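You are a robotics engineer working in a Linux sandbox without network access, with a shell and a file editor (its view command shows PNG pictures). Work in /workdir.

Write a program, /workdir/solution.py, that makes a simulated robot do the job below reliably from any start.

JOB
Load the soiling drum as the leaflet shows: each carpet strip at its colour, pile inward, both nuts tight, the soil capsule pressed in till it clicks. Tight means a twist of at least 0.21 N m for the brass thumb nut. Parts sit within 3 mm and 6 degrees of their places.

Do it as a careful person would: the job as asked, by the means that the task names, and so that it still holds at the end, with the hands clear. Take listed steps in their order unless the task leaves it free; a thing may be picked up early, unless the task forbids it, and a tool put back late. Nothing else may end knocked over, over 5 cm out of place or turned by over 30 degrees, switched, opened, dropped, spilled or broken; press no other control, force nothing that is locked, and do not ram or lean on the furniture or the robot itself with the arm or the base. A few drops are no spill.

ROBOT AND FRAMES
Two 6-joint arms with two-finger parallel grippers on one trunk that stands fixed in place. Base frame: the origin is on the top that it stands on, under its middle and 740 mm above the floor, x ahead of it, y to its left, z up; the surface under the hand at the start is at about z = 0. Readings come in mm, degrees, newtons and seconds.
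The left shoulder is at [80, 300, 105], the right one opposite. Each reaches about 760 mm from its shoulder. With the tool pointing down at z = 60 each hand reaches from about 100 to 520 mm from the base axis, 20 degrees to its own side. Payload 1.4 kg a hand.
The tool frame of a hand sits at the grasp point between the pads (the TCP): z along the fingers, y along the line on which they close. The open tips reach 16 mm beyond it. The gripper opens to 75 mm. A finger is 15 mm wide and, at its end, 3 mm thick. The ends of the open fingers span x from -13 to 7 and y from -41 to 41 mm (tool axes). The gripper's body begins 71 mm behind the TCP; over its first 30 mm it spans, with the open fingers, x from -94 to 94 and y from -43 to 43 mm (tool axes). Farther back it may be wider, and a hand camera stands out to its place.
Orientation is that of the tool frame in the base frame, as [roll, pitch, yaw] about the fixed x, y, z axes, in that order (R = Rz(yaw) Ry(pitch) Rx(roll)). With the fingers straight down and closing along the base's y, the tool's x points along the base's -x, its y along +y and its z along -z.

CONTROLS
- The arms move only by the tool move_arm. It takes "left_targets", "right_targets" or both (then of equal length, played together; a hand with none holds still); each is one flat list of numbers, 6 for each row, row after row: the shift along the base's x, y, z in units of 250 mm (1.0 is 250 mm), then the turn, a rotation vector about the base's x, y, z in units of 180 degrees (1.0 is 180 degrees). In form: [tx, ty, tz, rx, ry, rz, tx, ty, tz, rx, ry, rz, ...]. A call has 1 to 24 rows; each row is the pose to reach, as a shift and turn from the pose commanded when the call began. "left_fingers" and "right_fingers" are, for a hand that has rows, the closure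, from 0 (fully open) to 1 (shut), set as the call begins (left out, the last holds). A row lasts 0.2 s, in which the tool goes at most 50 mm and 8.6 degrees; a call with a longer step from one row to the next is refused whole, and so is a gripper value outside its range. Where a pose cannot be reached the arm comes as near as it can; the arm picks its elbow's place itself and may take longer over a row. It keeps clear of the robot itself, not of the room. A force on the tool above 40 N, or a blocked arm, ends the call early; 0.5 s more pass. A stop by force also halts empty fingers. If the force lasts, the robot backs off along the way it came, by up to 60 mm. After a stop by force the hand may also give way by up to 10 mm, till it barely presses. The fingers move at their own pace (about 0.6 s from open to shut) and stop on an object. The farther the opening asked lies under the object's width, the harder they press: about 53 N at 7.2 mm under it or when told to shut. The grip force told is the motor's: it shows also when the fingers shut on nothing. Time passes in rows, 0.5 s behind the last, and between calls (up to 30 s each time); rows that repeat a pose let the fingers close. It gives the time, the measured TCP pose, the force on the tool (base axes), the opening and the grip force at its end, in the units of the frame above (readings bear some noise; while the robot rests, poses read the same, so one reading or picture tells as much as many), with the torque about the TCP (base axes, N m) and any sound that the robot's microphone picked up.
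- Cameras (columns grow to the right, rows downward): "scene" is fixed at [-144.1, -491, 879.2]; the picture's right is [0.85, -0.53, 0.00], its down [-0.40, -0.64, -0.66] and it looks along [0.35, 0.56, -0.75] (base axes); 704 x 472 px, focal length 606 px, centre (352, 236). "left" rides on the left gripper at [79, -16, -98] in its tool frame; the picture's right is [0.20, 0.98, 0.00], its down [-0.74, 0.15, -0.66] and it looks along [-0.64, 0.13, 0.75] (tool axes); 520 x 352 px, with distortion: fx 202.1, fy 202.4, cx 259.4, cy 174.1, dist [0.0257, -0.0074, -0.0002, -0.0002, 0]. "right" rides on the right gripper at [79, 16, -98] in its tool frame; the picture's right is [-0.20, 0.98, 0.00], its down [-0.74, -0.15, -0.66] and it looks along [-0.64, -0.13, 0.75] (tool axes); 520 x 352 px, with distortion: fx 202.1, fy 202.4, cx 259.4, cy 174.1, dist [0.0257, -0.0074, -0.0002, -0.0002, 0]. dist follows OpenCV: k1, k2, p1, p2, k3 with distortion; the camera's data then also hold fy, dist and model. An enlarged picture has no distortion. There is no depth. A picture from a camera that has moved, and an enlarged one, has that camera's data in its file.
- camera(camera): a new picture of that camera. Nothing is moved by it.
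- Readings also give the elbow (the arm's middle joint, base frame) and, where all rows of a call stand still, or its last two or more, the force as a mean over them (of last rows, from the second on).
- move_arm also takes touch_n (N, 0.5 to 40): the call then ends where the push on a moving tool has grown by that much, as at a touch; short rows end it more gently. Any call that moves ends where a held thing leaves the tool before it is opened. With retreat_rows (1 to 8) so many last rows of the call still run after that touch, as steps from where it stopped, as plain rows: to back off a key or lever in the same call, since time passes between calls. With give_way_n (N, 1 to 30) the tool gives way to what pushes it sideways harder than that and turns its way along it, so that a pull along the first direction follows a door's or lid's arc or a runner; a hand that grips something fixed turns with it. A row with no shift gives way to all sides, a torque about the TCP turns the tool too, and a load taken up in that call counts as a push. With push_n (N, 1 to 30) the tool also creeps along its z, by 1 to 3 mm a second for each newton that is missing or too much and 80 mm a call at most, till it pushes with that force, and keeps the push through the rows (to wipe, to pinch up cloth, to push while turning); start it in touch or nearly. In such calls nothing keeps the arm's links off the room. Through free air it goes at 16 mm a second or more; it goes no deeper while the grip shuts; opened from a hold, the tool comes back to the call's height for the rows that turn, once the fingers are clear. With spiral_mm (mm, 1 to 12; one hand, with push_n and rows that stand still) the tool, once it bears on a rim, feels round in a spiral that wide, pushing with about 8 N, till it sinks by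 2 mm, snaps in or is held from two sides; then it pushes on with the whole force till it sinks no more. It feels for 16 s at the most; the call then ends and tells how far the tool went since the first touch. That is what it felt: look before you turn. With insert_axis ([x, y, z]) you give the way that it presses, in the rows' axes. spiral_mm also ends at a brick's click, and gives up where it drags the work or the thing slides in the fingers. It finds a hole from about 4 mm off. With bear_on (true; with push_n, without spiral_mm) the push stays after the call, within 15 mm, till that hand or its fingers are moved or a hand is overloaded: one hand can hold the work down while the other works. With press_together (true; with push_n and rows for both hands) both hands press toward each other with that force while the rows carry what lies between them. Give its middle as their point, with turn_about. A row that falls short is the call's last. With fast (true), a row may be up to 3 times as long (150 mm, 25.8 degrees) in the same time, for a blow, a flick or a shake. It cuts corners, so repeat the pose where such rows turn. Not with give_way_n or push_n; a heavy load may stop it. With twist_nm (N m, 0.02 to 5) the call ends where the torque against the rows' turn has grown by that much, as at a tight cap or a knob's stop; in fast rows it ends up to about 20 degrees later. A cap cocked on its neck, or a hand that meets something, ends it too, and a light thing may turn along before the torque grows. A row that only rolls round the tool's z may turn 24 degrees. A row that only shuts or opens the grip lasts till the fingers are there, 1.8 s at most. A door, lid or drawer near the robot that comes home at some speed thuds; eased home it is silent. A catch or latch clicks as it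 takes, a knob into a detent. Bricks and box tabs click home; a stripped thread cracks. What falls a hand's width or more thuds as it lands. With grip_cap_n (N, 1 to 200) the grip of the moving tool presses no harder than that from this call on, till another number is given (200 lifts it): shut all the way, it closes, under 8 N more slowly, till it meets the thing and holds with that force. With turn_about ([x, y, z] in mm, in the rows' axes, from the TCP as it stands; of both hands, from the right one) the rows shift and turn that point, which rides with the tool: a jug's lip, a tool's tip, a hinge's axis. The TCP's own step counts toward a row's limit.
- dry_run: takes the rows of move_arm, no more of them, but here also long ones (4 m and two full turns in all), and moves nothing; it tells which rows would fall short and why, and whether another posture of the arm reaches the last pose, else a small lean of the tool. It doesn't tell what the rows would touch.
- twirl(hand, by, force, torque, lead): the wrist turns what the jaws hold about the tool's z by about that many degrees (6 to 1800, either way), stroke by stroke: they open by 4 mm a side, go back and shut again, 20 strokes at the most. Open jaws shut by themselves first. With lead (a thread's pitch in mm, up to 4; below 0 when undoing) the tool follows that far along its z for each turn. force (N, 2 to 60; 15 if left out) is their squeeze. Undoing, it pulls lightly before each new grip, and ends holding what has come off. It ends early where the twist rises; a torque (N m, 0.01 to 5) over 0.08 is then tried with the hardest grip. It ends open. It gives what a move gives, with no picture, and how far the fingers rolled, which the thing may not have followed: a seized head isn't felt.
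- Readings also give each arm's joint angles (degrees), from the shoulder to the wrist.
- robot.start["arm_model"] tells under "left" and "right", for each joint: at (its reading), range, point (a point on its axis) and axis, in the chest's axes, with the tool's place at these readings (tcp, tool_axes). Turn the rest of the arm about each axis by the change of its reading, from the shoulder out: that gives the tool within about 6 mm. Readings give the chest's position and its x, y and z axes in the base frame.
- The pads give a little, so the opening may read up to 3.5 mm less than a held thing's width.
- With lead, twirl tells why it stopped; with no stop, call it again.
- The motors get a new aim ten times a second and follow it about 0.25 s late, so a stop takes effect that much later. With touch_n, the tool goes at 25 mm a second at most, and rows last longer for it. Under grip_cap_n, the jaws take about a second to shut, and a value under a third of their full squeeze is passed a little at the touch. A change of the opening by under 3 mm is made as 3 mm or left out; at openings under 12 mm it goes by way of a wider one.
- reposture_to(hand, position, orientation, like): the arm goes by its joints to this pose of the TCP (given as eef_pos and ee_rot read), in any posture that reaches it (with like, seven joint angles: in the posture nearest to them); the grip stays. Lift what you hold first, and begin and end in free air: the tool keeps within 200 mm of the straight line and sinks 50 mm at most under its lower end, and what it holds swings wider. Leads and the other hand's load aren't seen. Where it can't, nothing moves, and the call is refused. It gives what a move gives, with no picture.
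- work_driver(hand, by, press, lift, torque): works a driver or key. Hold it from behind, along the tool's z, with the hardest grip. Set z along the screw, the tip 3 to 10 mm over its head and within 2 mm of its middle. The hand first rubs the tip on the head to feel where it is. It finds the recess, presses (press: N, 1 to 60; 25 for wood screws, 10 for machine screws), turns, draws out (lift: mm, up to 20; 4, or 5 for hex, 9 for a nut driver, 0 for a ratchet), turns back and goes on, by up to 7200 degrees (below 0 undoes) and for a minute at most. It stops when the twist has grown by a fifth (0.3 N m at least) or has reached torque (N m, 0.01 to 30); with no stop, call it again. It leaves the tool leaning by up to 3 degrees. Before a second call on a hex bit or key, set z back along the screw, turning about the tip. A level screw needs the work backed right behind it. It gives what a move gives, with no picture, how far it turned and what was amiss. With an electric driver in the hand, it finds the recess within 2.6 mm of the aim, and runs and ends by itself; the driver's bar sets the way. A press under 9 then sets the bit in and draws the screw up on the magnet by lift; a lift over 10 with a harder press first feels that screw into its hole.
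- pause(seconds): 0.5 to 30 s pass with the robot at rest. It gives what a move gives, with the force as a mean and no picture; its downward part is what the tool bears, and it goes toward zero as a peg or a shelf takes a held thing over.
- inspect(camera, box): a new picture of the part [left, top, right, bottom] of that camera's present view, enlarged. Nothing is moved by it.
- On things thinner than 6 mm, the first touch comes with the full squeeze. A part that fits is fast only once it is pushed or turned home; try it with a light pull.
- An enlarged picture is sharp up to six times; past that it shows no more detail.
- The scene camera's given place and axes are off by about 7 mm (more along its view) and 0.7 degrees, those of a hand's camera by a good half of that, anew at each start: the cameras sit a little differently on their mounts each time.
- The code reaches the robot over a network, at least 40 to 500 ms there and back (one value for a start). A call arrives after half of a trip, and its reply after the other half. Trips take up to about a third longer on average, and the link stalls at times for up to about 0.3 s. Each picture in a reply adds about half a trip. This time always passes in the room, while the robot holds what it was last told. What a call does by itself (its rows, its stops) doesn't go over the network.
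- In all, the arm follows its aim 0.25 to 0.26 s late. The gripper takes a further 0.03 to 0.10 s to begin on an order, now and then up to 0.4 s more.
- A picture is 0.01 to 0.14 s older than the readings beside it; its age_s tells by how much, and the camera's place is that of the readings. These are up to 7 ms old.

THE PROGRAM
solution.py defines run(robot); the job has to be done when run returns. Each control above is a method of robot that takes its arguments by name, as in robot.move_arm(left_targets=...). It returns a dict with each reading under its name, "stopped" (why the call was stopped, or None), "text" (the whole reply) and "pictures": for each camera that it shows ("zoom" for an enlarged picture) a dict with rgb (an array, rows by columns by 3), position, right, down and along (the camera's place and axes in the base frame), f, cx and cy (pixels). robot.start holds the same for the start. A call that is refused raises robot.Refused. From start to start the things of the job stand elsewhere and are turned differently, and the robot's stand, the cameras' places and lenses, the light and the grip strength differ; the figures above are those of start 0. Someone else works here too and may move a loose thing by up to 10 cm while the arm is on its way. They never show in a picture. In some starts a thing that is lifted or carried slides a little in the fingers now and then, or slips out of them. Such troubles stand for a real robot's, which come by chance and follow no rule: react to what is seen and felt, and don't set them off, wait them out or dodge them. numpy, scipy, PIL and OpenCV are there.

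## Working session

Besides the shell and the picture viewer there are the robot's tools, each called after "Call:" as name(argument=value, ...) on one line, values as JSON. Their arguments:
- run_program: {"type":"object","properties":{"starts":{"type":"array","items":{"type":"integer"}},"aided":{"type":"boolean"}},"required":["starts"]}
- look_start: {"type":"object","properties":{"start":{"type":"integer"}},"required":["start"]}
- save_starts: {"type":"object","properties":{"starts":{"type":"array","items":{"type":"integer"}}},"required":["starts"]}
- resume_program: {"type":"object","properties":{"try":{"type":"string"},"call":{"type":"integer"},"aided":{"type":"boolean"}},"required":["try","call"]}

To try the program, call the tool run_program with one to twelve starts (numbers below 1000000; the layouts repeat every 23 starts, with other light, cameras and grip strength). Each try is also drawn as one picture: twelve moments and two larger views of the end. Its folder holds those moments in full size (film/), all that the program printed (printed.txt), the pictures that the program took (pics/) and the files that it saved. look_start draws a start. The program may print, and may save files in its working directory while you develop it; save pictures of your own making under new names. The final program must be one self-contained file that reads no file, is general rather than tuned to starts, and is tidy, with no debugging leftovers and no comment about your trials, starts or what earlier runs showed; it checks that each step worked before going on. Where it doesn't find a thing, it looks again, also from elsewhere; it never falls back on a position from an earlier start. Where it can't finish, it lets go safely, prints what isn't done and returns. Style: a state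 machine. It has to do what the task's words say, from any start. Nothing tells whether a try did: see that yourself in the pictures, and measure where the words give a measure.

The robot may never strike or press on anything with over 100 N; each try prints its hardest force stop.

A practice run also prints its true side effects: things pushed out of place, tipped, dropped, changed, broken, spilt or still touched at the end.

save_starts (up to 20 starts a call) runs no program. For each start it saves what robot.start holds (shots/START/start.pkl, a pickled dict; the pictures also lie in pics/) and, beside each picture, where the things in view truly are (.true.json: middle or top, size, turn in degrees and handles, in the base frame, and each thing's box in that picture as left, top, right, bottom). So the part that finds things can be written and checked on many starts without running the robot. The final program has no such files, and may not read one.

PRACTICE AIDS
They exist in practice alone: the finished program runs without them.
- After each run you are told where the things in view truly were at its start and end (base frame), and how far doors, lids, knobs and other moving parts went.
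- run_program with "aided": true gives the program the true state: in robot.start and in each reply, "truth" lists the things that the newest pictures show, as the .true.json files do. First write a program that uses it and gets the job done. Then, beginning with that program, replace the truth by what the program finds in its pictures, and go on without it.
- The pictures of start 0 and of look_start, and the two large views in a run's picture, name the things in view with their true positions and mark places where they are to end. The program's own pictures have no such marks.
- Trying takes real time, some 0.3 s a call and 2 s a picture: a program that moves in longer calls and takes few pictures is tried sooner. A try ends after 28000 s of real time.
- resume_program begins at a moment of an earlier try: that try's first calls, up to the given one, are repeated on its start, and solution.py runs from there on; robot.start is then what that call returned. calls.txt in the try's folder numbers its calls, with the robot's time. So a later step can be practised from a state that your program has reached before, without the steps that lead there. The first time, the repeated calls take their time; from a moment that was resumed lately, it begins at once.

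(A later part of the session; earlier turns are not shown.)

Call:
run_program(starts=[198,199,200,201,202,203,204,205,206,207,208,209])

```text
start 198: the program ran to its end; ended at 1279 s after 916 calls; force stops 0; side effects: none; picture: runs/057_start198/film.png
truly, at the start (base frame, mm): cream carpet strip middle [312.0, 285.0, 48.0], turned -90.0 degrees; red carpet strip middle [312.0, 375.0, 48.0], turned -90.0 degrees; cream carpet strip middle [358.0, 285.0, 48.0], turned -90.0 degrees; red carpet strip middle [358.0, 375.0, 48.0], turned -90.0 degrees; cream carpet strip middle [404.0, 285.0, 48.0], turned -90.0 degrees; red carpet strip middle [404.0, 375.0, 48.0], turned -90.0 degrees; studded tumbler middle [163.0, -220.0, 19.0], turned -116.0 degrees; orange seal ring middle [362.0, 510.0, 8.0], turned -94.0 degrees; clear drum lid middle [376.0, -156.0, 17.0], turned -90.0 degrees; brass thumb nut middle [89.0, 2.0, 10.0], turned -67.0 degrees; brass thumb nut middle [228.0, -72.0, 10.0], turned -125.0 degrees; soil capsule middle [240.0, 440.0, 34.0], turned -90.0 degrees; leaflet middle [592.0, 180.0, 133.0], turned -90.0 degrees; notebook middle [575.0, -370.0, 7.0], turned -86.0 degrees; soiling drum middle [295.0, 110.0, 61.0], turned -90.0 degrees
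truly, at the end (base frame, mm): cream carpet strip middle [269.0, 66.0, 49.0], turned 150.0 degrees; red carpet strip middle [244.0, 110.0, 49.0], turned 90.0 degrees; cream carpet strip middle [269.0, 154.0, 49.0], turned 30.0 degrees; red carpet strip middle [320.0, 65.0, 49.0], turned -150.0 degrees; cream carpet strip middle [346.0, 110.0, 49.0], turned -90.0 degrees; red carpet strip middle [321.0, 154.0, 49.0], turned -30.0 degrees; studded tumbler middle [295.0, 110.0, 25.0], turned -91.0 degrees; orange seal ring middle [295.0, 109.0, 86.0], turned -136.0 degrees; clear drum lid middle [294.0, 109.0, 112.0], turned -90.0 degrees; brass thumb nut middle [126.0, 28.0, 13.0], turned 132.0 degrees; brass thumb nut middle [295.0, 197.0, 112.0], turned -166.0 degrees; soil capsule middle [240.0, 440.0, 34.0], turned -90.0 degrees; soiling drum middle [295.0, 110.0, 61.0], turned -90.0 degrees; leaflet middle [592.0, 180.0, 133.0], turned -90.0 degrees; notebook middle [575.0, -370.0, 7.0], turned -86.0 degrees
seal ring, place: it slipped out of the hand
seal ring, check: it is not in its place
lid, place: it does not go over the studs
lid, place: it does not go over the studs
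lid, pick: it is no longer where it was
thumb nut 1, place: it slipped out of the hand
thumb nut 1, check: it is not in its place
thumb nut 1, pick: it is no longer where it was
thumb nut 2, pick: it is no longer where it was
thumb nut 2, pick: it is no longer where it was
thumb nut 2, pick: it is no longer where it was
thumb nut 2, pick: it is no longer where it was
thumb nut 2, pick: it is no longer where it was
thumb nut 2, pick: it is no longer where it was
thumb nut 2, pick: it is no longer where it was
Not done: thumb nut 2, soil capsule
real 1764 s cpu 121 s calls 916 robot 1279 s

start 199: the program ran to its end; ended at 1133 s after 639 calls; force stops 0; side effects: none; picture: runs/057_start199/film.png
truly, at the start (base frame, mm): cream carpet strip middle [312.0, 285.0, 48.0], turned -90.0 degrees; red carpet strip middle [312.0, 375.0, 48.0], turned -90.0 degrees; cream carpet strip middle [358.0, 285.0, 48.0], turned -90.0 degrees; red carpet strip middle [358.0, 375.0, 48.0], turned -90.0 degrees; cream carpet strip middle [404.0, 285.0, 48.0], turned -90.0 degrees; red carpet strip middle [404.0, 375.0, 48.0], turned -90.0 degrees; studded tumbler middle [138.0, -210.0, 19.0], turned -88.0 degrees; orange seal ring middle [393.0, 552.0, 8.0], turned -96.0 degrees; clear drum lid middle [375.0, -149.0, 17.0], turned -92.0 degrees; brass thumb nut middle [129.0, -18.0, 10.0], turned -54.0 degrees; brass thumb nut middle [232.0, -174.0, 10.0], turned -112.0 degrees; soil capsule middle [240.0, 440.0, 34.0], turned -90.0 degrees; notebook middle [575.0, -370.0, 7.0], turned -86.0 degrees; soiling drum middle [295.0, 110.0, 61.0], turned -90.0 degrees; leaflet middle [591.0, 135.0, 133.0], turned -90.0 degrees
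truly, at the end (base frame, mm): cream carpet strip middle [270.0, 65.0, 49.0], turned 150.0 degrees; red carpet strip middle [244.0, 111.0, 49.0], turned 90.0 degrees; cream carpet strip middle [269.0, 154.0, 49.0], turned 30.0 degrees; red carpet strip middle [321.0, 66.0, 49.0], turned -150.0 degrees; cream carpet strip middle [347.0, 110.0, 49.0], turned -90.0 degrees; red carpet strip middle [321.0, 154.0, 49.0], turned -30.0 degrees; studded tumbler middle [294.0, 110.0, 25.0], turned -89.0 degrees; orange seal ring middle [295.0, 109.0, 86.0], turned -168.0 degrees; clear drum lid middle [295.0, 111.0, 111.0], turned -90.0 degrees; brass thumb nut middle [295.0, 197.0, 112.0], turned -75.0 degrees; brass thumb nut middle [295.0, 23.0, 112.0], turned -88.0 degrees; soil capsule middle [296.0, 111.0, 118.0], turned -171.0 degrees; soiling drum middle [295.0, 110.0, 61.0], turned -90.0 degrees; notebook middle [575.0, -370.0, 7.0], turned -86.0 degrees; leaflet middle [591.0, 135.0, 133.0], turned -90.0 degrees
real 1453 s cpu 41 s calls 639 robot 1133 s

start 200: the program ran to its end; ended at 1175 s after 713 calls; force stops 0; side effects: none; picture: runs/057_start200/film.png
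truly, at the start (base frame, mm): cream carpet strip middle [312.0, 285.0, 48.0], turned -90.0 degrees; red carpet strip middle [312.0, 375.0, 48.0], turned -90.0 degrees; cream carpet strip middle [358.0, 285.0, 48.0], turned -90.0 degrees; red carpet strip middle [358.0, 375.0, 48.0], turned -90.0 degrees; cream carpet strip middle [404.0, 285.0, 48.0], turned -90.0 degrees; red carpet strip middle [404.0, 375.0, 48.0], turned -90.0 degrees; studded tumbler middle [126.0, -91.0, 19.0], turned -128.0 degrees; orange seal ring middle [484.0, 533.0, 8.0], turned -109.0 degrees; clear drum lid middle [371.0, -138.0, 17.0], turned -88.0 degrees; brass thumb nut middle [213.0, -24.0, 10.0], turned -116.0 degrees; brass thumb nut middle [224.0, -130.0, 10.0], turned -95.0 degrees; notebook middle [575.0, -370.0, 7.0], turned -86.0 degrees; soiling drum middle [295.0, 110.0, 61.0], turned -90.0 degrees; leaflet middle [588.0, 117.0, 133.0], turned -89.0 degrees
truly, at the end (base frame, mm): cream carpet strip middle [269.0, 66.0, 49.0], turned 150.0 degrees; red carpet strip middle [244.0, 111.0, 49.0], turned -90.0 degrees; cream carpet strip middle [269.0, 154.0, 49.0], turned 30.0 degrees; red carpet strip middle [321.0, 65.0, 49.0], turned -150.0 degrees; cream carpet strip middle [346.0, 110.0, 49.0], turned -90.0 degrees; red carpet strip middle [321.0, 154.0, 49.0], turned -30.0 degrees; studded tumbler middle [294.0, 110.0, 25.0], turned -90.0 degrees; orange seal ring middle [295.0, 110.0, 86.0], turned -172.0 degrees; clear drum lid middle [296.0, 109.0, 111.0], turned -90.0 degrees; brass thumb nut middle [295.0, 197.0, 112.0], turned -145.0 degrees; brass thumb nut middle [295.0, 23.0, 112.0], turned -65.0 degrees; soil capsule middle [296.0, 109.0, 118.0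], turned -170.0 degrees; soiling drum middle [295.0, 110.0, 61.0], turned -90.0 degrees; notebook middle [575.0, -370.0, 7.0], turned -86.0 degrees; leaflet middle [588.0, 117.0, 133.0], turned -89.0 degrees
red strip 3, place: it slipped out of the hand
red strip 3, check: it is not in its place
red strip 3, find: it is not in the rack
seal ring, place: it slipped out of the hand
seal ring, check: it is not in its place
real 1563 s cpu 45 s calls 713 robot 1174 s

start 201: the program ran to its end; ended at 986 s after 638 calls; force stops 0; side effects: none; picture: runs/057_start201/film.png
truly, at the start (base frame, mm): cream carpet strip middle [312.0, 285.0, 48.0], turned -90.0 degrees; red carpet strip middle [312.0, 375.0, 48.0], turned -90.0 degrees; cream carpet strip middle [358.0, 285.0, 48.0], turned -90.0 degrees; red carpet strip middle [358.0, 375.0, 48.0], turned -90.0 degrees; cream carpet strip middle [404.0, 285.0, 48.0], turned -90.0 degrees; red carpet strip middle [404.0, 375.0, 48.0], turned -90.0 degrees; studded tumbler middle [186.0, -214.0, 19.0], turned -90.0 degrees; orange seal ring middle [473.0, 529.0, 8.0], turned -73.0 degrees; clear drum lid middle [365.0, -140.0, 17.0], turned -90.0 degrees; brass thumb nut middle [185.0, -68.0, 10.0], turned -109.0 degrees; brass thumb nut middle [87.0, -45.0, 10.0], turned -72.0 degrees; notebook middle [575.0, -370.0, 7.0], turned -86.0 degrees; soiling drum middle [295.0, 110.0, 61.0], turned -90.0 degrees; leaflet middle [582.0, 146.0, 133.0], turned -90.0 degrees
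truly, at the end (base frame, mm): cream carpet strip middle [269.0, 66.0, 49.0], turned 150.0 degrees; red carpet strip middle [244.0, 111.0, 49.0], turned 90.0 degrees; cream carpet strip middle [269.0, 154.0, 49.0], turned 30.0 degrees; red carpet strip middle [320.0, 65.0, 49.0], turned -150.0 degrees; cream carpet strip middle [346.0, 110.0, 49.0], turned -90.0 degrees; red carpet strip middle [321.0, 154.0, 49.0], turned -30.0 degrees; studded tumbler middle [294.0, 109.0, 25.0], turned 28.0 degrees; orange seal ring middle [295.0, 110.0, 86.0], turned -137.0 degrees; clear drum lid middle [295.0, 109.0, 111.0], turned -90.0 degrees; brass thumb nut middle [295.0, 23.0, 112.0], turned -78.0 degrees; brass thumb nut middle [295.0, 197.0, 112.0], turned -165.0 degrees; soil capsule middle [295.0, 109.0, 118.0], turned -168.0 degrees; soiling drum middle [295.0, 110.0, 61.0], turned -90.0 degrees; notebook middle [575.0, -370.0, 7.0], turned -86.0 degrees; leaflet middle [582.0, 146.0, 133.0], turned -90.0 degrees
red strip 2, place: it sticks in its slot
real 1357 s cpu 40 s calls 638 robot 986 s

start 202: the program ran to its end; ended at 964 s after 655 calls; force stops 0; side effects: none; picture: runs/057_start202/film.png
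truly, at the start (base frame, mm): cream carpet strip middle [312.0, 285.0, 48.0], turned -90.0 degrees; red carpet strip middle [312.0, 375.0, 48.0], turned -90.0 degrees; cream carpet strip middle [358.0, 285.0, 48.0], turned -90.0 degrees; red carpet strip middle [358.0, 375.0, 48.0], turned -90.0 degrees; cream carpet strip middle [404.0, 285.0, 48.0], turned -90.0 degrees; red carpet strip middle [404.0, 375.0, 48.0], turned -90.0 degrees; studded tumbler middle [112.0, -163.0, 19.0], turned -83.0 degrees; orange seal ring middle [380.0, 523.0, 8.0], turned -96.0 degrees; clear drum lid middle [374.0, -133.0, 17.0], turned -89.0 degrees; brass thumb nut middle [93.0, 34.0, 10.0], turned -75.0 degrees; brass thumb nut middle [203.0, -28.0, 10.0], turned -123.0 degrees; soil capsule middle [240.0, 440.0, 34.0], turned -90.0 degrees; notebook middle [575.0, -370.0, 7.0], turned -86.0 degrees; soiling drum middle [295.0, 110.0, 61.0], turned -90.0 degrees; leaflet middle [588.0, 110.0, 133.0], turned -90.0 degrees
truly, at the end (base frame, mm): cream carpet strip middle [269.0, 66.0, 49.0], turned 150.0 degrees; red carpet strip middle [244.0, 111.0, 49.0], turned 90.0 degrees; cream carpet strip middle [270.0, 154.0, 49.0], turned 30.0 degrees; red carpet strip middle [320.0, 66.0, 49.0], turned -150.0 degrees; cream carpet strip middle [346.0, 110.0, 49.0], turned -90.0 degrees; red carpet strip middle [321.0, 154.0, 49.0], turned -30.0 degrees; studded tumbler middle [295.0, 109.0, 25.0], turned 30.0 degrees; orange seal ring middle [296.0, 110.0, 86.0], turned -168.0 degrees; clear drum lid middle [294.0, 109.0, 111.0], turned -90.0 degrees; brass thumb nut middle [295.0, 197.0, 112.0], turned -151.0 degrees; brass thumb nut middle [295.0, 23.0, 112.0], turned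 -96.0 degrees; soil capsule middle [294.0, 109.0, 118.0], turned -170.0 degrees; soiling drum middle [295.0, 110.0, 61.0], turned -90.0 degrees; notebook middle [575.0, -370.0, 7.0], turned -86.0 degrees; leaflet middle [588.0, 110.0, 133.0], turned -90.0 degrees
real 1381 s cpu 44 s calls 655 robot 964 s

start 203: the program ran to its end; ended at 1103 s after 630 calls; force stops 0; side effects: none; picture: runs/057_start203/film.png
truly, at the start (base frame, mm): cream carpet strip middle [312.0, 285.0, 48.0], turned -90.0 degrees; red carpet strip middle [312.0, 375.0, 48.0], turned -90.0 degrees; cream carpet strip middle [358.0, 285.0, 48.0], turned -90.0 degrees; red carpet strip middle [358.0, 375.0, 48.0], turned -90.0 degrees; cream carpet strip middle [404.0, 285.0, 48.0], turned -90.0 degrees; red carpet strip middle [404.0, 375.0, 48.0], turned -90.0 degrees; studded tumbler middle [149.0, -141.0, 19.0], turned -74.0 degrees; orange seal ring middle [470.0, 517.0, 8.0], turned -85.0 degrees; clear drum lid middle [370.0, -158.0, 17.0], turned -93.0 degrees; brass thumb nut middle [226.0, -93.0, 10.0], turned -76.0 degrees; brass thumb nut middle [183.0, -34.0, 10.0], turned -110.0 degrees; soil capsule middle [240.0, 440.0, 34.0], turned -90.0 degrees; notebook middle [575.0, -370.0, 7.0], turned -86.0 degrees; soiling drum middle [295.0, 110.0, 61.0], turned -90.0 degrees; leaflet middle [588.0, 83.0, 133.0], turned -90.0 degrees
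truly, at the end (base frame, mm): cream carpet strip middle [269.0, 66.0, 49.0], turned 150.0 degrees; red carpet strip middle [244.0, 110.0, 49.0], turned 90.0 degrees; cream carpet strip middle [270.0, 155.0, 49.0], turned 30.0 degrees; red carpet strip middle [321.0, 66.0, 49.0], turned -150.0 degrees; cream carpet strip middle [346.0, 111.0, 49.0], turned -90.0 degrees; red carpet strip middle [321.0, 154.0, 49.0], turned -30.0 degrees; studded tumbler middle [295.0, 109.0, 25.0], turned 31.0 degrees; orange seal ring middle [296.0, 111.0, 86.0], turned -146.0 degrees; clear drum lid middle [295.0, 109.0, 111.0], turned -90.0 degrees; brass thumb nut middle [295.0, 23.0, 112.0], turned -48.0 degrees; brass thumb nut middle [295.0, 197.0, 112.0], turned -136.0 degrees; soil capsule middle [296.0, 109.0, 118.0], turned -165.0 degrees; soiling drum middle [295.0, 110.0, 61.0], turned -90.0 degrees; notebook middle [575.0, -370.0, 7.0], turned -86.0 degrees
real 1440 s cpu 42 s calls 630 robot 1103 s

start 204: the program ran to its end; ended at 1110 s after 639 calls; force stops 0; side effects: none; picture: runs/057_start204/film.png
truly, at the start (base frame, mm): cream carpet strip middle [312.0, 285.0, 48.0], turned -90.0 degrees; red carpet strip middle [312.0, 375.0, 48.0], turned -90.0 degrees; cream carpet strip middle [358.0, 285.0, 48.0], turned -90.0 degrees; red carpet strip middle [358.0, 375.0, 48.0], turned -90.0 degrees; cream carpet strip middle [404.0, 285.0, 48.0], turned -90.0 degrees; red carpet strip middle [404.0, 375.0, 48.0], turned -90.0 degrees; studded tumbler middle [125.0, -185.0, 19.0], turned -99.0 degrees; orange seal ring middle [315.0, 567.0, 8.0], turned -92.0 degrees; clear drum lid middle [365.0, -140.0, 17.0], turned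 -90.0 degrees; brass thumb nut middle [200.0, -58.0, 10.0], turned -106.0 degrees; brass thumb nut middle [147.0, -90.0, 10.0], turned -51.0 degrees; soil capsule middle [240.0, 440.0, 34.0], turned -90.0 degrees; leaflet middle [563.0, 201.0, 133.0], turned -90.0 degrees; notebook middle [575.0, -370.0, 7.0], turned -86.0 degrees; soiling drum middle [295.0, 110.0, 61.0], turned -90.0 degrees
truly, at the end (base frame, mm): cream carpet strip middle [269.0, 66.0, 49.0], turned 150.0 degrees; red carpet strip middle [243.0, 111.0, 49.0], turned 90.0 degrees; cream carpet strip middle [269.0, 154.0, 49.0], turned 30.0 degrees; red carpet strip middle [320.0, 65.0, 49.0], turned -150.0 degrees; cream carpet strip middle [346.0, 110.0, 49.0], turned -90.0 degrees; red carpet strip middle [321.0, 155.0, 49.0], turned -30.0 degrees; studded tumbler middle [294.0, 110.0, 25.0], turned -89.0 degrees; orange seal ring middle [294.0, 110.0, 86.0], turned -173.0 degrees; clear drum lid middle [294.0, 109.0, 111.0], turned -90.0 degrees; brass thumb nut middle [295.0, 23.0, 112.0], turned -80.0 degrees; brass thumb nut middle [295.0, 197.0, 112.0], turned -73.0 degrees; soil capsule middle [294.0, 109.0, 118.0], turned -168.0 degrees; soiling drum middle [295.0, 110.0, 61.0], turned -90.0 degrees; leaflet middle [563.0, 201.0, 133.0], turned -90.0 degrees; notebook middle [575.0, -370.0, 7.0], turned -86.0 degrees
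real 1451 s cpu 43 s calls 639 robot 1110 s

start 205: the program ran to its end; ended at 1151 s after 623 calls; force stops 0; side effects: none; picture: runs/057_start205/film.png
truly, at the start (base frame, mm): cream carpet strip middle [312.0, 285.0, 48.0], turned -90.0 degrees; red carpet strip middle [312.0, 375.0, 48.0], turned -90.0 degrees; cream carpet strip middle [358.0, 285.0, 48.0], turned -90.0 degrees; red carpet strip middle [358.0, 375.0, 48.0], turned -90.0 degrees; cream carpet strip middle [404.0, 285.0, 48.0], turned -90.0 degrees; red carpet strip middle [404.0, 375.0, 48.0], turned -90.0 degrees; studded tumbler middle [137.0, -224.0, 19.0], turned -91.0 degrees; orange seal ring middle [389.0, 564.0, 8.0], turned -94.0 degrees; clear drum lid middle [365.0, -140.0, 17.0], turned -90.0 degrees; brass thumb nut middle [156.0, -25.0, 10.0], turned -57.0 degrees; brass thumb nut middle [108.0, -109.0, 10.0], turned -98.0 degrees; soil capsule middle [240.0, 440.0, 34.0], turned -90.0 degrees; notebook middle [575.0, -370.0, 7.0], turned -86.0 degrees; soiling drum middle [295.0, 110.0, 61.0], turned -90.0 degrees; leaflet middle [584.0, 117.0, 133.0], turned -88.0 degrees
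truly, at the end (base frame, mm): cream carpet strip middle [269.0, 66.0, 49.0], turned 150.0 degrees; red carpet strip middle [244.0, 110.0, 49.0], turned 90.0 degrees; cream carpet strip middle [270.0, 154.0, 49.0], turned 30.0 degrees; red carpet strip middle [321.0, 66.0, 49.0], turned -150.0 degrees; cream carpet strip middle [346.0, 110.0, 49.0], turned -90.0 degrees; red carpet strip middle [321.0, 154.0, 49.0], turned -30.0 degrees; studded tumbler middle [295.0, 110.0, 25.0], turned -90.0 degrees; orange seal ring middle [295.0, 109.0, 86.0], turned -169.0 degrees; clear drum lid middle [295.0, 109.0, 111.0], turned -90.0 degrees; brass thumb nut middle [295.0, 23.0, 112.0], turned -15.0 degrees; brass thumb nut middle [295.0, 197.0, 112.0], turned -118.0 degrees; soil capsule middle [295.0, 109.0, 118.0], turned -169.0 degrees; soiling drum middle [295.0, 110.0, 61.0], turned -90.0 degrees; notebook middle [575.0, -370.0, 7.0], turned -86.0 degrees; leaflet middle [584.0, 117.0, 133.0], turned -88.0 degrees
real 1452 s cpu 40 s calls 623 robot 1151 s

start 206: the program ran to its end; ended at 1018 s after 669 calls; force stops 0; side effects: none; picture: runs/057_start206/film.png
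truly, at the start (base frame, mm): cream carpet strip middle [312.0, 285.0, 48.0], turned -90.0 degrees; red carpet strip middle [312.0, 375.0, 48.0], turned -90.0 degrees; cream carpet strip middle [358.0, 285.0, 48.0], turned -90.0 degrees; red carpet strip middle [358.0, 375.0, 48.0], turned -90.0 degrees; cream carpet strip middle [404.0, 285.0, 48.0], turned -90.0 degrees; red carpet strip middle [404.0, 375.0, 48.0], turned -90.0 degrees; studded tumbler middle [208.0, -227.0, 19.0], turned -63.0 degrees; orange seal ring middle [440.0, 520.0, 8.0], turned -81.0 degrees; clear drum lid middle [365.0, -140.0, 17.0], turned -90.0 degrees; brass thumb nut middle [126.0, 26.0, 10.0], turned -94.0 degrees; brass thumb nut middle [139.0, -116.0, 10.0], turned -106.0 degrees; soil capsule middle [240.0, 440.0, 34.0], turned -90.0 degrees; notebook middle [575.0, -370.0, 7.0], turned -86.0 degrees; soiling drum middle [295.0, 110.0, 61.0], turned -90.0 degrees; leaflet middle [579.0, 113.0, 133.0], turned -90.0 degrees
truly, at the end (base frame, mm): cream carpet strip middle [269.0, 66.0, 49.0], turned 150.0 degrees; red carpet strip middle [244.0, 109.0, 49.0], turned 90.0 degrees; cream carpet strip middle [269.0, 154.0, 49.0], turned 30.0 degrees; red carpet strip middle [320.0, 66.0, 49.0], turned -150.0 degrees; cream carpet strip middle [346.0, 110.0, 49.0], turned -90.0 degrees; red carpet strip middle [321.0, 155.0, 49.0], turned -30.0 degrees; studded tumbler middle [294.0, 110.0, 25.0], turned -89.0 degrees; orange seal ring middle [296.0, 110.0, 86.0], turned -134.0 degrees; clear drum lid middle [295.0, 110.0, 111.0], turned -90.0 degrees; brass thumb nut middle [295.0, 197.0, 112.0], turned -118.0 degrees; brass thumb nut middle [295.0, 23.0, 112.0], turned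 -62.0 degrees; soil capsule middle [295.0, 110.0, 118.0], turned -167.0 degrees; soiling drum middle [295.0, 110.0, 61.0], turned -90.0 degrees; notebook middle [575.0, -370.0, 7.0], turned -86.0 degrees; leaflet middle [579.0, 113.0, 133.0], turned -90.0 degrees
tumbler, check: it is not in its place
tumbler, check: it is not in its place
seal ring, place: it slipped out of the hand
seal ring, check: it is not in its place
real 1370 s cpu 46 s calls 669 robot 1018 s

start 207: the program ran to its end; ended at 1009 s after 615 calls; force stops 0; side effects: none; picture: runs/057_start207/film.png
truly, at the start (base frame, mm): cream carpet strip middle [312.0, 285.0, 48.0], turned -90.0 degrees; red carpet strip middle [312.0, 375.0, 48.0], turned -90.0 degrees; cream carpet strip middle [358.0, 285.0, 48.0], turned -90.0 degrees; red carpet strip middle [358.0, 375.0, 48.0], turned -90.0 degrees; cream carpet strip middle [404.0, 285.0, 48.0], turned -90.0 degrees; red carpet strip middle [404.0, 375.0, 48.0], turned -90.0 degrees; studded tumbler middle [182.0, -219.0, 19.0], turned -75.0 degrees; orange seal ring middle [385.0, 550.0, 8.0], turned -78.0 degrees; clear drum lid middle [365.0, -140.0, 17.0], turned -90.0 degrees; brass thumb nut middle [187.0, -66.0, 10.0], turned -84.0 degrees; brass thumb nut middle [127.0, -92.0, 10.0], turned -62.0 degrees; soil capsule middle [240.0, 440.0, 34.0], turned -90.0 degrees; leaflet middle [557.0, 214.0, 133.0], turned -91.0 degrees; notebook middle [575.0, -370.0, 7.0], turned -86.0 degrees; soiling drum middle [295.0, 110.0, 61.0], turned -90.0 degrees
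truly, at the end (base frame, mm): cream carpet strip middle [269.0, 66.0, 49.0], turned 150.0 degrees; red carpet strip middle [244.0, 111.0, 49.0], turned 90.0 degrees; cream carpet strip middle [269.0, 154.0, 49.0], turned 30.0 degrees; red carpet strip middle [320.0, 65.0, 49.0], turned -150.0 degrees; cream carpet strip middle [346.0, 109.0, 49.0], turned -90.0 degrees; red carpet strip middle [320.0, 154.0, 49.0], turned -30.0 degrees; studded tumbler middle [295.0, 109.0, 25.0], turned -90.0 degrees; orange seal ring middle [295.0, 109.0, 86.0], turned -150.0 degrees; clear drum lid middle [295.0, 110.0, 111.0], turned -90.0 degrees; brass thumb nut middle [295.0, 23.0, 112.0], turned -58.0 degrees; brass thumb nut middle [295.0, 197.0, 112.0], turned -77.0 degrees; soil capsule middle [295.0, 110.0, 118.0], turned -167.0 degrees; soiling drum middle [295.0, 110.0, 61.0], turned -90.0 degrees; leaflet middle [557.0, 214.0, 133.0], turned -91.0 degrees; notebook middle [575.0, -370.0, 7.0], turned -86.0 degrees
real 1372 s cpu 43 s calls 615 robot 1009 s

start 208: the program ran to its end; ended at 1020 s after 609 calls; force stops 0; side effects: none; picture: runs/057_start208/film.png
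truly, at the start (base frame, mm): cream carpet strip middle [312.0, 285.0, 48.0], turned -90.0 degrees; red carpet strip middle [312.0, 375.0, 48.0], turned -90.0 degrees; cream carpet strip middle [358.0, 285.0, 48.0], turned -90.0 degrees; red carpet strip middle [358.0, 375.0, 48.0], turned -90.0 degrees; cream carpet strip middle [404.0, 285.0, 48.0], turned -90.0 degrees; red carpet strip middle [404.0, 375.0, 48.0], turned -90.0 degrees; studded tumbler middle [125.0, -109.0, 19.0], turned -118.0 degrees; orange seal ring middle [383.0, 538.0, 8.0], turned -92.0 degrees; clear drum lid middle [374.0, -139.0, 17.0], turned -91.0 degrees; brass thumb nut middle [138.0, 39.0, 10.0], turned -102.0 degrees; brass thumb nut middle [239.0, -129.0, 10.0], turned -107.0 degrees; soil capsule middle [240.0, 440.0, 34.0], turned -90.0 degrees; notebook middle [575.0, -370.0, 7.0], turned -86.0 degrees; soiling drum middle [295.0, 110.0, 61.0], turned -90.0 degrees; leaflet middle [588.0, 110.0, 133.0], turned -90.0 degrees
truly, at the end (base frame, mm): cream carpet strip middle [269.0, 66.0, 49.0], turned 150.0 degrees; red carpet strip middle [244.0, 111.0, 49.0], turned 90.0 degrees; cream carpet strip middle [269.0, 154.0, 49.0], turned 30.0 degrees; red carpet strip middle [320.0, 65.0, 49.0], turned -150.0 degrees; cream carpet strip middle [346.0, 109.0, 49.0], turned -90.0 degrees; red carpet strip middle [321.0, 154.0, 49.0], turned -30.0 degrees; studded tumbler middle [294.0, 110.0, 25.0], turned -91.0 degrees; orange seal ring middle [295.0, 110.0, 86.0], turned -165.0 degrees; clear drum lid middle [294.0, 109.0, 111.0], turned -90.0 degrees; brass thumb nut middle [295.0, 23.0, 112.0], turned -64.0 degrees; brass thumb nut middle [295.0, 197.0, 112.0],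 turned -131.0 degrees; soil capsule middle [294.0, 109.0, 118.0], turned -170.0 degrees; soiling drum middle [295.0, 110.0, 61.0], turned -90.0 degrees; notebook middle [575.0, -370.0, 7.0], turned -86.0 degrees; leaflet middle [588.0, 110.0, 133.0], turned -90.0 degrees
real 1387 s cpu 40 s calls 609 robot 1020 s

start 209: the program ran to its end; ended at 927 s after 611 calls; force stops 0; side effects: none; picture: runs/057_start209/film.png
truly, at the start (base frame, mm): cream carpet strip middle [312.0, 285.0, 48.0], turned -90.0 degrees; red carpet strip middle [312.0, 375.0, 48.0], turned -90.0 degrees; cream carpet strip middle [358.0, 285.0, 48.0], turned -90.0 degrees; red carpet strip middle [358.0, 375.0, 48.0], turned -90.0 degrees; cream carpet strip middle [404.0, 285.0, 48.0], turned -90.0 degrees; red carpet strip middle [404.0, 375.0, 48.0], turned -90.0 degrees; studded tumbler middle [121.0, -130.0, 19.0], turned -123.0 degrees; orange seal ring middle [265.0, 565.0, 8.0], turned -104.0 degrees; clear drum lid middle [367.0, -151.0, 17.0], turned -89.0 degrees; brass thumb nut middle [157.0, 48.0, 10.0], turned -60.0 degrees; brass thumb nut middle [207.0, -136.0, 10.0], turned -109.0 degrees; soil capsule middle [240.0, 440.0, 34.0], turned -90.0 degrees; notebook middle [575.0, -370.0, 7.0], turned -86.0 degrees; soiling drum middle [295.0, 110.0, 61.0], turned -90.0 degrees; leaflet middle [585.0, 111.0, 133.0], turned -90.0 degrees
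truly, at the end (base frame, mm): cream carpet strip middle [270.0, 66.0, 49.0], turned 150.0 degrees; red carpet strip middle [244.0, 110.0, 49.0], turned 90.0 degrees; cream carpet strip middle [269.0, 154.0, 49.0], turned 30.0 degrees; red carpet strip middle [321.0, 66.0, 49.0], turned -150.0 degrees; cream carpet strip middle [346.0, 110.0, 49.0], turned -90.0 degrees; red carpet strip middle [321.0, 154.0, 49.0], turned -30.0 degrees; studded tumbler middle [295.0, 111.0, 25.0], turned -90.0 degrees; orange seal ring middle [295.0, 109.0, 86.0], turned 169.0 degrees; clear drum lid middle [295.0, 110.0, 111.0], turned -90.0 degrees; brass thumb nut middle [295.0, 197.0, 112.0], turned -60.0 degrees; brass thumb nut middle [295.0, 23.0, 112.0], turned -73.0 degrees; soil capsule middle [295.0, 110.0, 118.0], turned -168.0 degrees; soiling drum middle [295.0, 110.0, 61.0], turned -90.0 degrees; notebook middle [575.0, -370.0, 7.0], turned -86.0 degrees; leaflet middle [585.0, 111.0, 133.0], turned -90.0 degrees
real 1315 s cpu 37 s calls 611 robot 926 s
```

```bash
cd /workdir; ls; wc -l src/*.py; cat src/56_fasten.py
```

```text
build.py
cams5.pkl
dev
devlib.py
drumfit.py
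final_038.py
final_051.py
kin.py
lib0.py
m1.py
m2.py
m3.py
m4.py
m5.py
pics
runs
shots
solution.py
src
src_027
src_036
src_048
src_050
src_055
start0
t1.py
t10.py
t11.py
t12.py
t13.py
t2.py
t3.py
t4.py
t5.py
t6.py
t7.py
t8.py
t9.py
tools_montage.py
v
vis0.py
  108 src/10_geometry.py
  211 src/20_vision.py
  298 src/30_things.py
  366 src/40_arm.py
  169 src/50_bench.py
  193 src/52_strip.py
  568 src/54_loose.py
  260 src/56_fasten.py
  125 src/60_job.py
 2298 total
class Nut(LoosePart):
    widths = (23, 30)
    shape = staticmethod(nut_shape)
    size = 20.0
    opening = 46.0
    SEAT_Z = LID_Z + 8
    SWING, KNURL_PLAY = 110.0, 25.0
    RUNNING_GRIP, SNUG, TIGHT = 15.0, 0.1, 0.3

    def __init__(self, bench, first=None):
        super().__init__(bench, bench.left)
        self.name = "thumb nut %d" % (2 if first else 1)
        self.way = -1 if first else 1
        self.first = first
        self.stud = bench.drum @ at(0, self.way * STUD_R)
        self.foot_z = None

    def spots(self, view):
        """Yellow patches, then pale ones, as the brass may glare."""
        masks = [merged(colour_mask(view, "yellow", saturation), 3) for saturation in (0.4, 0.2)]
        return [spot for mask in masks for spot in middles(blobs(view, mask, NUT_HEIGHT / 2, 300, 1300))]

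    def grasps(self):
        middle = apply(self.lying, UP * (KNURL_Z + NUT_HEIGHT) / 2)
        for lean, roll in grid((8, 0, 16, 24, 32, 40), (0, 30, -30, 60, -60, 90, -90)):
            yield self.bench.left, pinch(middle, self.bench.left.azimuth(middle) + roll, lean, 8)

    def rough_grasps(self):
        middle = apply(self.lying, UP * (KNURL_Z + NUT_HEIGHT) / 2)
        for lean, yaw in grid((0, 12, 24), range(0, 360, 15)):
            for arm in (self.bench.right, self.bench.left):
                yield arm, pinch(middle, yaw, lean, 8)

    def sight_stud(self):
        self.bench.sight_drum(self.arm)
        stud = self.bench.drum @ at(0, self.way * STUD_R)
        view = self.arm.look(apply(stud, grid((-15, 15), (-15, 15), (LID_Z, STUD_TOP + 10))))
        start = search(view, stud_tip_shape, around(stud, 0.5, 4, 4), 0.5)
        fit = Fit([(view, stud_tip_shape)], start, (2, 2, 0.01, 0.01, 0.01, 0.01), (1, 0.6, 0.4), contrast=5)
        dbg('stud', P6(inv(stud) @ fit.T)[:2], round(fit.share, 2))
        self.stud = fit.T if fit.share > 0.5 else stud

    def measure(self):
        """See how the nut sits in the fingers."""
        guess = self.carried
        view = self.arm.look(apply(guess, grid((-22, 22), (-22, 22), (0, 25))))
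        start = search(view, nut_shape, self.slid(6, 8), 1.0)
        fit = Fit([(view, nut_shape)], guess, (2, 2, 2, 3, 3, 0.1), (1.5, 1, 0.5), start, 5)
        dbg('held', P6(inv(guess) @ fit.T), round(fit.share, 2), self.arm.width)
        if fit.share < 0.4:
            raise Trouble("it is not seen in the hand")
        self.held = inv(self.arm.tool) @ fit.T

    def over(self, z):
        """The tool pose that has the nut's foot at the height z on the stud's axis."""
        foot = apply(self.stud, UP * z)
        yaw = self.arm.azimuth(foot) - 30 * self.way
        nut = pose(foot) @ rz(yaw - bearing(-inv(self.held)[:3, 0]))
        return self.arm.eased(nut @ inv(self.held), foot, 1.0)

    def place(self):
        arm = self.arm
        arm.rise(self.carry_z)
        arm.travel(self.over(STUD_TOP + 28))
        self.sight_stud()
        self.measure()
        self.insert(STUD_TOP, 10)
        self.measure()
        dbg('now', P6(inv(self.stud) @ self.carried))
        if self.carried[2, 3] > STUD_TOP - 4 or norm(gap(self.stud, self.carried)[:2]) > 5:
            raise Trouble("it does not go onto its stud")
        arm.lower(self.over(self.SEAT_Z + 5), 3)
        self.let_go(10)

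    def grip_pose(self, roll, rise=0.0):
        """The fingers round the knurl, turned by roll from straight ahead, and as upright as the wrist allows."""
        middle = apply(self.stud, UP * (self.SEAT_Z + 15 + rise))
        return self.arm.eased(pinch(middle, self.arm.azimuth(middle), 0, 8), middle, 1.5) @ rz(-roll)

    def check(self):
        arm = self.arm = self.bench.left
        self.bench.take_over(arm)
        arm.rise()
        arm.travel(self.grip_pose(-30 * self.way, 38))
        arm.grip(self.opening)
        self.bench.sight_drum(arm)
        guess = self.bench.drum @ at(0, self.way * STUD_R, self.SEAT_Z + 4)
        view = arm.look(apply(guess, grid((-25, 25), (-25, 25), (-5, 35))))
        start = search(view, nut_shape, around(guess, 1, 4, 4, 10), 1.0)
        fit = Fit([(view, nut_shape)], guess, (1.5, 1.5, 10, 2, 2, 0.1), (1.5, 1, 0.7), start, 5)
        dbg('nut', P6(inv(guess) @ fit.T) + (0, 0, 106, 0, 0, 0), round(fit.share, 2))
        if fit.share < 0.4 or norm(gap(guess, fit.T)[:2]) > 8:
            return False
        self.stud, self.foot_z = at(*fit.T[:2, 3], self.stud[2, 3]), fit.T[2, 3]
        return True

    def take_hold(self, force):
        """Open, turn back as far as the wrist goes, and shut round the knurl."""
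        arm = self.arm
        target = self.grip_pose(self.SWING)
        if arm.tool[2, 3] > target[2, 3] + 15:
            arm.settle(self.grip_pose(-30 * self.way), 2, 2)
        arm.grip(37)
        arm.roll((bearing(-arm.tool[:3, 0]) - bearing(-target[:3, 0]) - 30) % 360 - 330)
        arm.settle(target, 1.2, 2)
        dbg('hold', gap(target, arm.tool), tilt_of(arm.tool))
        if not self.widths[0] < arm.grip(0, force) < self.widths[1]:
            raise Trouble("the grip missed")

    def run_down(self):
        """Spin the nut with a light grip till it is snug."""
        for stroke in range(12):
            self.take_hold(self.RUNNING_GRIP)
            if stroke < 2:
                self.arm.shift(-UP * 3)
            self.arm.roll(2 * self.SWING, twist_nm=self.SNUG)
            dbg('stroke', P6(inv(self.stud) @ self.arm.tool)[:3], self.bench.reply['left_torque'])
            if self.bench.reply["stopped"]:
                break

    def tighten(self, stops):
        """Twist the nut with a hard grip till it has stood the full twist so many times in a row."""
        arm, count = self.arm, 0
        for _ in range(10):
            self.take_hold(200.0)
            turned = arm.roll(66, 3, twist_nm=self.TIGHT)
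            dbg('tighten', self.name, turned, self.bench.reply['left_torque'], (self.bench.reply['stopped'] or '')[:50])
            count = count + 1 if "torque" in (self.bench.reply["stopped"] or "") else 0
            if count >= stops and turned < self.KNURL_PLAY:
                break
        else:
            raise Trouble("it does not get tight")
        arm.grip(self.opening)
        arm.lift(30)
        if not self.check() or self.foot_z > self.SEAT_Z + 3.5:
            raise Trouble("it is not down on the lid")

    def secure(self):
        """The second nut presses the seal and may slacken the first, so that one is tried again."""
        self.run_down()
        self.tighten(2)
        self.bench.landmarks[self.way] = at(0, self.way * STUD_R, self.SEAT_Z), nut_shape
        if self.first:
            if not self.first.check():
                raise Trouble("the first nut is not on its stud")
            self.first.tighten(1)


class Capsule(LoosePart):
    name = "soil capsule"
    widths = (21, 29)
    stands_alone = False
    carry_z = 215.0
    shape = staticmethod(head_shape)
    size = 22.0
    level = HOLDER_Z
    opening = 46.0
    MOUTH_Z = LID_Z + 34
    HOME_Z = MOUTH_Z + HEAD_HEIGHT
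    MOST_FORCE = 28.0

    def __init__(self, bench):
        super().__init__(bench, bench.left)
        self.bore = None
        self.top = None

    def spots(self, view):
        return middles(blobs(view, colour_mask(view, "green", 0.4, 25), HOLDER_Z - HEAD_HEIGHT / 2, 300, 1300))

    def grasps(self):
        middle = apply(self.lying, -UP * HEAD_HEIGHT / 2)
        for lean, roll in grid((14, 22, 30), (0, 30, -30, 60, -60)):
            yield self.arm, pinch(middle, self.arm.azimuth(middle) + roll, lean, 10)

    def pick(self):
        super().pick()
        self.arm.lift(40)

    def measure(self):
        """See how the capsule sits in the fingers."""
        guess = self.carried
        view = self.arm.look(apply(guess, grid((-25, 25), (-25, 25), (8, -68))))
        start = search(view, capsule_shape, self.slid(6, 12), 1.0)
        fit = Fit([(view, capsule_shape)], guess, (2, 2, 2, 3, 3, 0.1), (1.5, 1, 0.5), start, 5)
        dbg('held', P6(inv(guess) @ fit.T), round(fit.share, 2), self.arm.width)
        if fit.share < 0.4:
            raise Trouble("it is not seen in the hand")
        self.held = inv(self.arm.tool) @ fit.T

    def over(self, z):
        """The tool pose that has the capsule's foot at the height z on the bore's axis."""
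        foot = apply(self.bore, UP * z)
        capsule = pose(foot + UP * CAPSULE_LENGTH) @ rz(self.arm.azimuth(foot) - bearing(-inv(self.held)[:3, 0]))
        return self.arm.eased(capsule @ inv(self.held), foot, 1.0)

    def sight_bore(self):
        self.bench.sight_drum(self.arm)
        lid = self.bench.drum @ at(z=LID_Z)
        view = self.arm.look(apply(lid, grid((-30, 30), (-30, 30), (0, 40))))
        fit = Fit([(view, knob_shape)], lid, (1.5, 1.5, 0.05, 0.1, 0.1, 0.1), (2, 1, 0.5))
        dbg('bore', P6(inv(lid) @ fit.T), fit.share)
        self.bore = (fit.T if fit.share > 0.4 else lid) @ at(z=-LID_Z)

    def place(self):
        arm = self.arm
        self.bore = self.bench.drum
        arm.rise(self.carry_z)
        arm.travel(self.over(self.MOUTH_Z + 18))
        self.sight_bore()
        self.measure()
        if not self.insert(self.MOUTH_Z, 13):
            raise Trouble("it does not enter the bore")
        arm.lower(self.over(self.MOUTH_Z - 21), 3, 6)
        dbg('in', P6(inv(self.bore) @ self.carried), arm.force)
        self.let_go(16)
        arm.lift(30)

    def sight_head(self):
        """See where the capsule's top is. True if it stands in the bore."""
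        guess = self.bore @ at(z=self.HOME_Z + 14)
        view = self.arm.look(apply(guess, grid((-25, 25), (-25, 25), (-40, 22))))
        start = search(view, head_shape, around(guess, 1, 3, 3, 18), 1.0)
        fit = Fit([(view, head_shape)], guess, (2, 2, 20, 3, 3, 0.1), (1.5, 1, 0.8), start, 5)
        dbg('capsule', P6(inv(self.bore) @ fit.T), round(fit.share, 2))
        if fit.share < 0.35 or norm(gap(guess, fit.T)[:2]) > 6:
            return False
        self.top = fit.T[:3, 3]
        return True

    def edge_at(self, point):
        """The tool pose that has the lowest edge of the leaning fingertips at this point."""
        return self.arm.eased(pinch(point, self.arm.azimuth(point), 0, FINGERTIP) @ at(-5.5), point, 2.0)

    def check(self):
        arm = self.arm
        self.bore = self.bench.drum if self.bore is None else self.bore
        arm.rise(200)
        arm.travel(self.edge_at(apply(self.bore, UP * (self.HOME_Z + 42))))
        arm.grip(self.opening)
        self.bench.sight_drum(arm)
        return self.sight_head()

    def secure(self):
        """Press on the middle of the head with the shut fingers till it clicks. Pressed aside, it would jam."""
        arm = self.arm
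        arm.grip(0, 20.0)
        for within in (1.5, 0.8):
            arm.settle(self.edge_at(self.top + UP * 4), within, 3)
            self.sight_head()
        arm.glide(self.edge_at(self.top - UP * 4), 4)
        pushed = 0
        while not self.bench.reply.get("heard") and arm.force[2] < self.MOST_FORCE and pushed < 80:
            pushed += 5
            if not arm.push(-UP * 5):
                break
            dbg(apply(inv(self.bore) @ arm.tool, (5.5, 0, FINGERTIP)), arm.force, tilt_of(arm.tool))
        clicked = self.bench.reply.get("heard")
        arm.push(UP * (pushed + 10))
        if not self.check() or self.top[2] > self.HOME_Z + (3 if clicked else 1.5):
            raise Trouble("it is not pressed home")
```

```bash
cd /workdir; cat src/60_job.py; cat runs/057_start198/printed.txt | head -60
```

```text
# ---------------------------------------------------------------- the state machine

class Job:
    """Each state is a method that does its step and names the next state."""

    TRIES = 7

    def __init__(self, robot):
        self.bench = Bench(robot)
        self.parts = None
        self.failures = 0
        self.falls = 0
        self.state = "wake"

    @property
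    def part(self):
        return self.parts[0]

    def note(self, trouble):
        print("%s, %s: %s" % (self.part.name if self.parts else "bench", self.state, trouble))
        self.failures += 1

    def step(self):
        snap(self, self.state)
        dbg('==', self.state, self.part.name if self.parts else '')
        try:
            self.state = getattr(self, self.state)()
        except Trouble as trouble:
            self.note(trouble)
            self.state = "end" if self.state == "stop" else "recover" if self.failures < self.TRIES else "stop"

    def wake(self):
        bench = self.bench
        for arm in (bench.left, bench.right):
            bench.park(arm)
        for arm in (bench.left, bench.right):
            bench.find_fingers(arm)
        return "survey"

    def survey(self):
        bench = self.bench
        bench.find_drum()
        bench.find_studs(bench.calibrate(bench.left))
        bench.take_over(bench.right)
        bench.calibrate(bench.right)
        strips = [Strip(bench, colour, i) for colour in ("cream", "red") for i in range(3)]
        nut = Nut(bench)
        self.parts = [*strips, Tumbler(bench, bench.left, bench.right), Ring(bench, bench.left),
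                      Lid(bench, bench.right), nut, Nut(bench, nut), Capsule(bench)]
        return "find"

    def find(self):
        self.part.find()
        return "draw_out" if self.part.cramped else "pick"

    def find_fallen(self):
        """A strip that has toppled is a step of its own, which ends with the strip in the left hand."""
        self.part.fallen = False
        strip = FallenStrip(self.part)
        strip.find()
        self.parts.insert(0, strip)
        self.falls, self.failures = self.falls + 1, 0
        return "draw_out" if strip.cramped else "pick"

    def draw_out(self):
        self.part.draw_out()
        self.failures += 1
        return "find"

    def pick(self):
        self.part.pick()
        return "place"

    def place(self):
        self.part.place()
        return "check"

    def check(self):
        if self.part.check():
            return "secure"
        self.note("it is not in its place")
        return "mend" if self.failures < self.TRIES else "stop"

    def mend(self):
        return "check" if self.part.mend() else "find"

    def secure(self):
        self.part.secure()
        self.parts.pop(0)
        self.failures = 0
        return "stop" if not self.parts else "place" if self.part.in_hand() else "find"

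    def recover(self):
        """Get clear, and go on from where the part now is."""
        if self.parts is None:
            return "wake"
        part = self.part
        if part.fallen and self.falls < self.TRIES:
            return "find_fallen"
        self.bench.call("pause", seconds=0.5)
        if not part.in_hand():
            part.let_go()
        part.arm.lift(30)
        if part.in_hand() and part.stands_alone and (part.cramped or self.failures % 2 == 0):
            part.put_back()
            return "find"
        return "place" if part.in_hand() else "find" if part.picked_at is None else "check"

    def stop(self):
        if self.parts is None:
            print("Not done: the whole job")
        elif self.parts:
            print("Not done:", ", ".join(dict.fromkeys(part.name for part in self.parts)))
            if self.part.in_hand():
                self.part.put_back()
            self.part.let_go()
        for arm in (self.bench.left, self.bench.right):
            self.bench.park(arm)
        return "end"


def run(robot):
    job = Job(robot)
    while job.state != "end":
        job.step()
seal ring, place: it slipped out of the hand
seal ring, check: it is not in its place
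lid, place: it does not go over the studs
lid, place: it does not go over the studs
lid, pick: it is no longer where it was
thumb nut 1, place: it slipped out of the hand
thumb nut 1, check: it is not in its place
thumb nut 1, pick: it is no longer where it was
thumb nut 2, pick: it is no longer where it was
thumb nut 2, pick: it is no longer where it was
thumb nut 2, pick: it is no longer where it was
thumb nut 2, pick: it is no longer where it was
thumb nut 2, pick: it is no longer where it was
thumb nut 2, pick: it is no longer where it was
thumb nut 2, pick: it is no longer where it was
Not done: thumb nut 2, soil capsule
real 1764 s cpu 121 s calls 916 robot 1279 s
```

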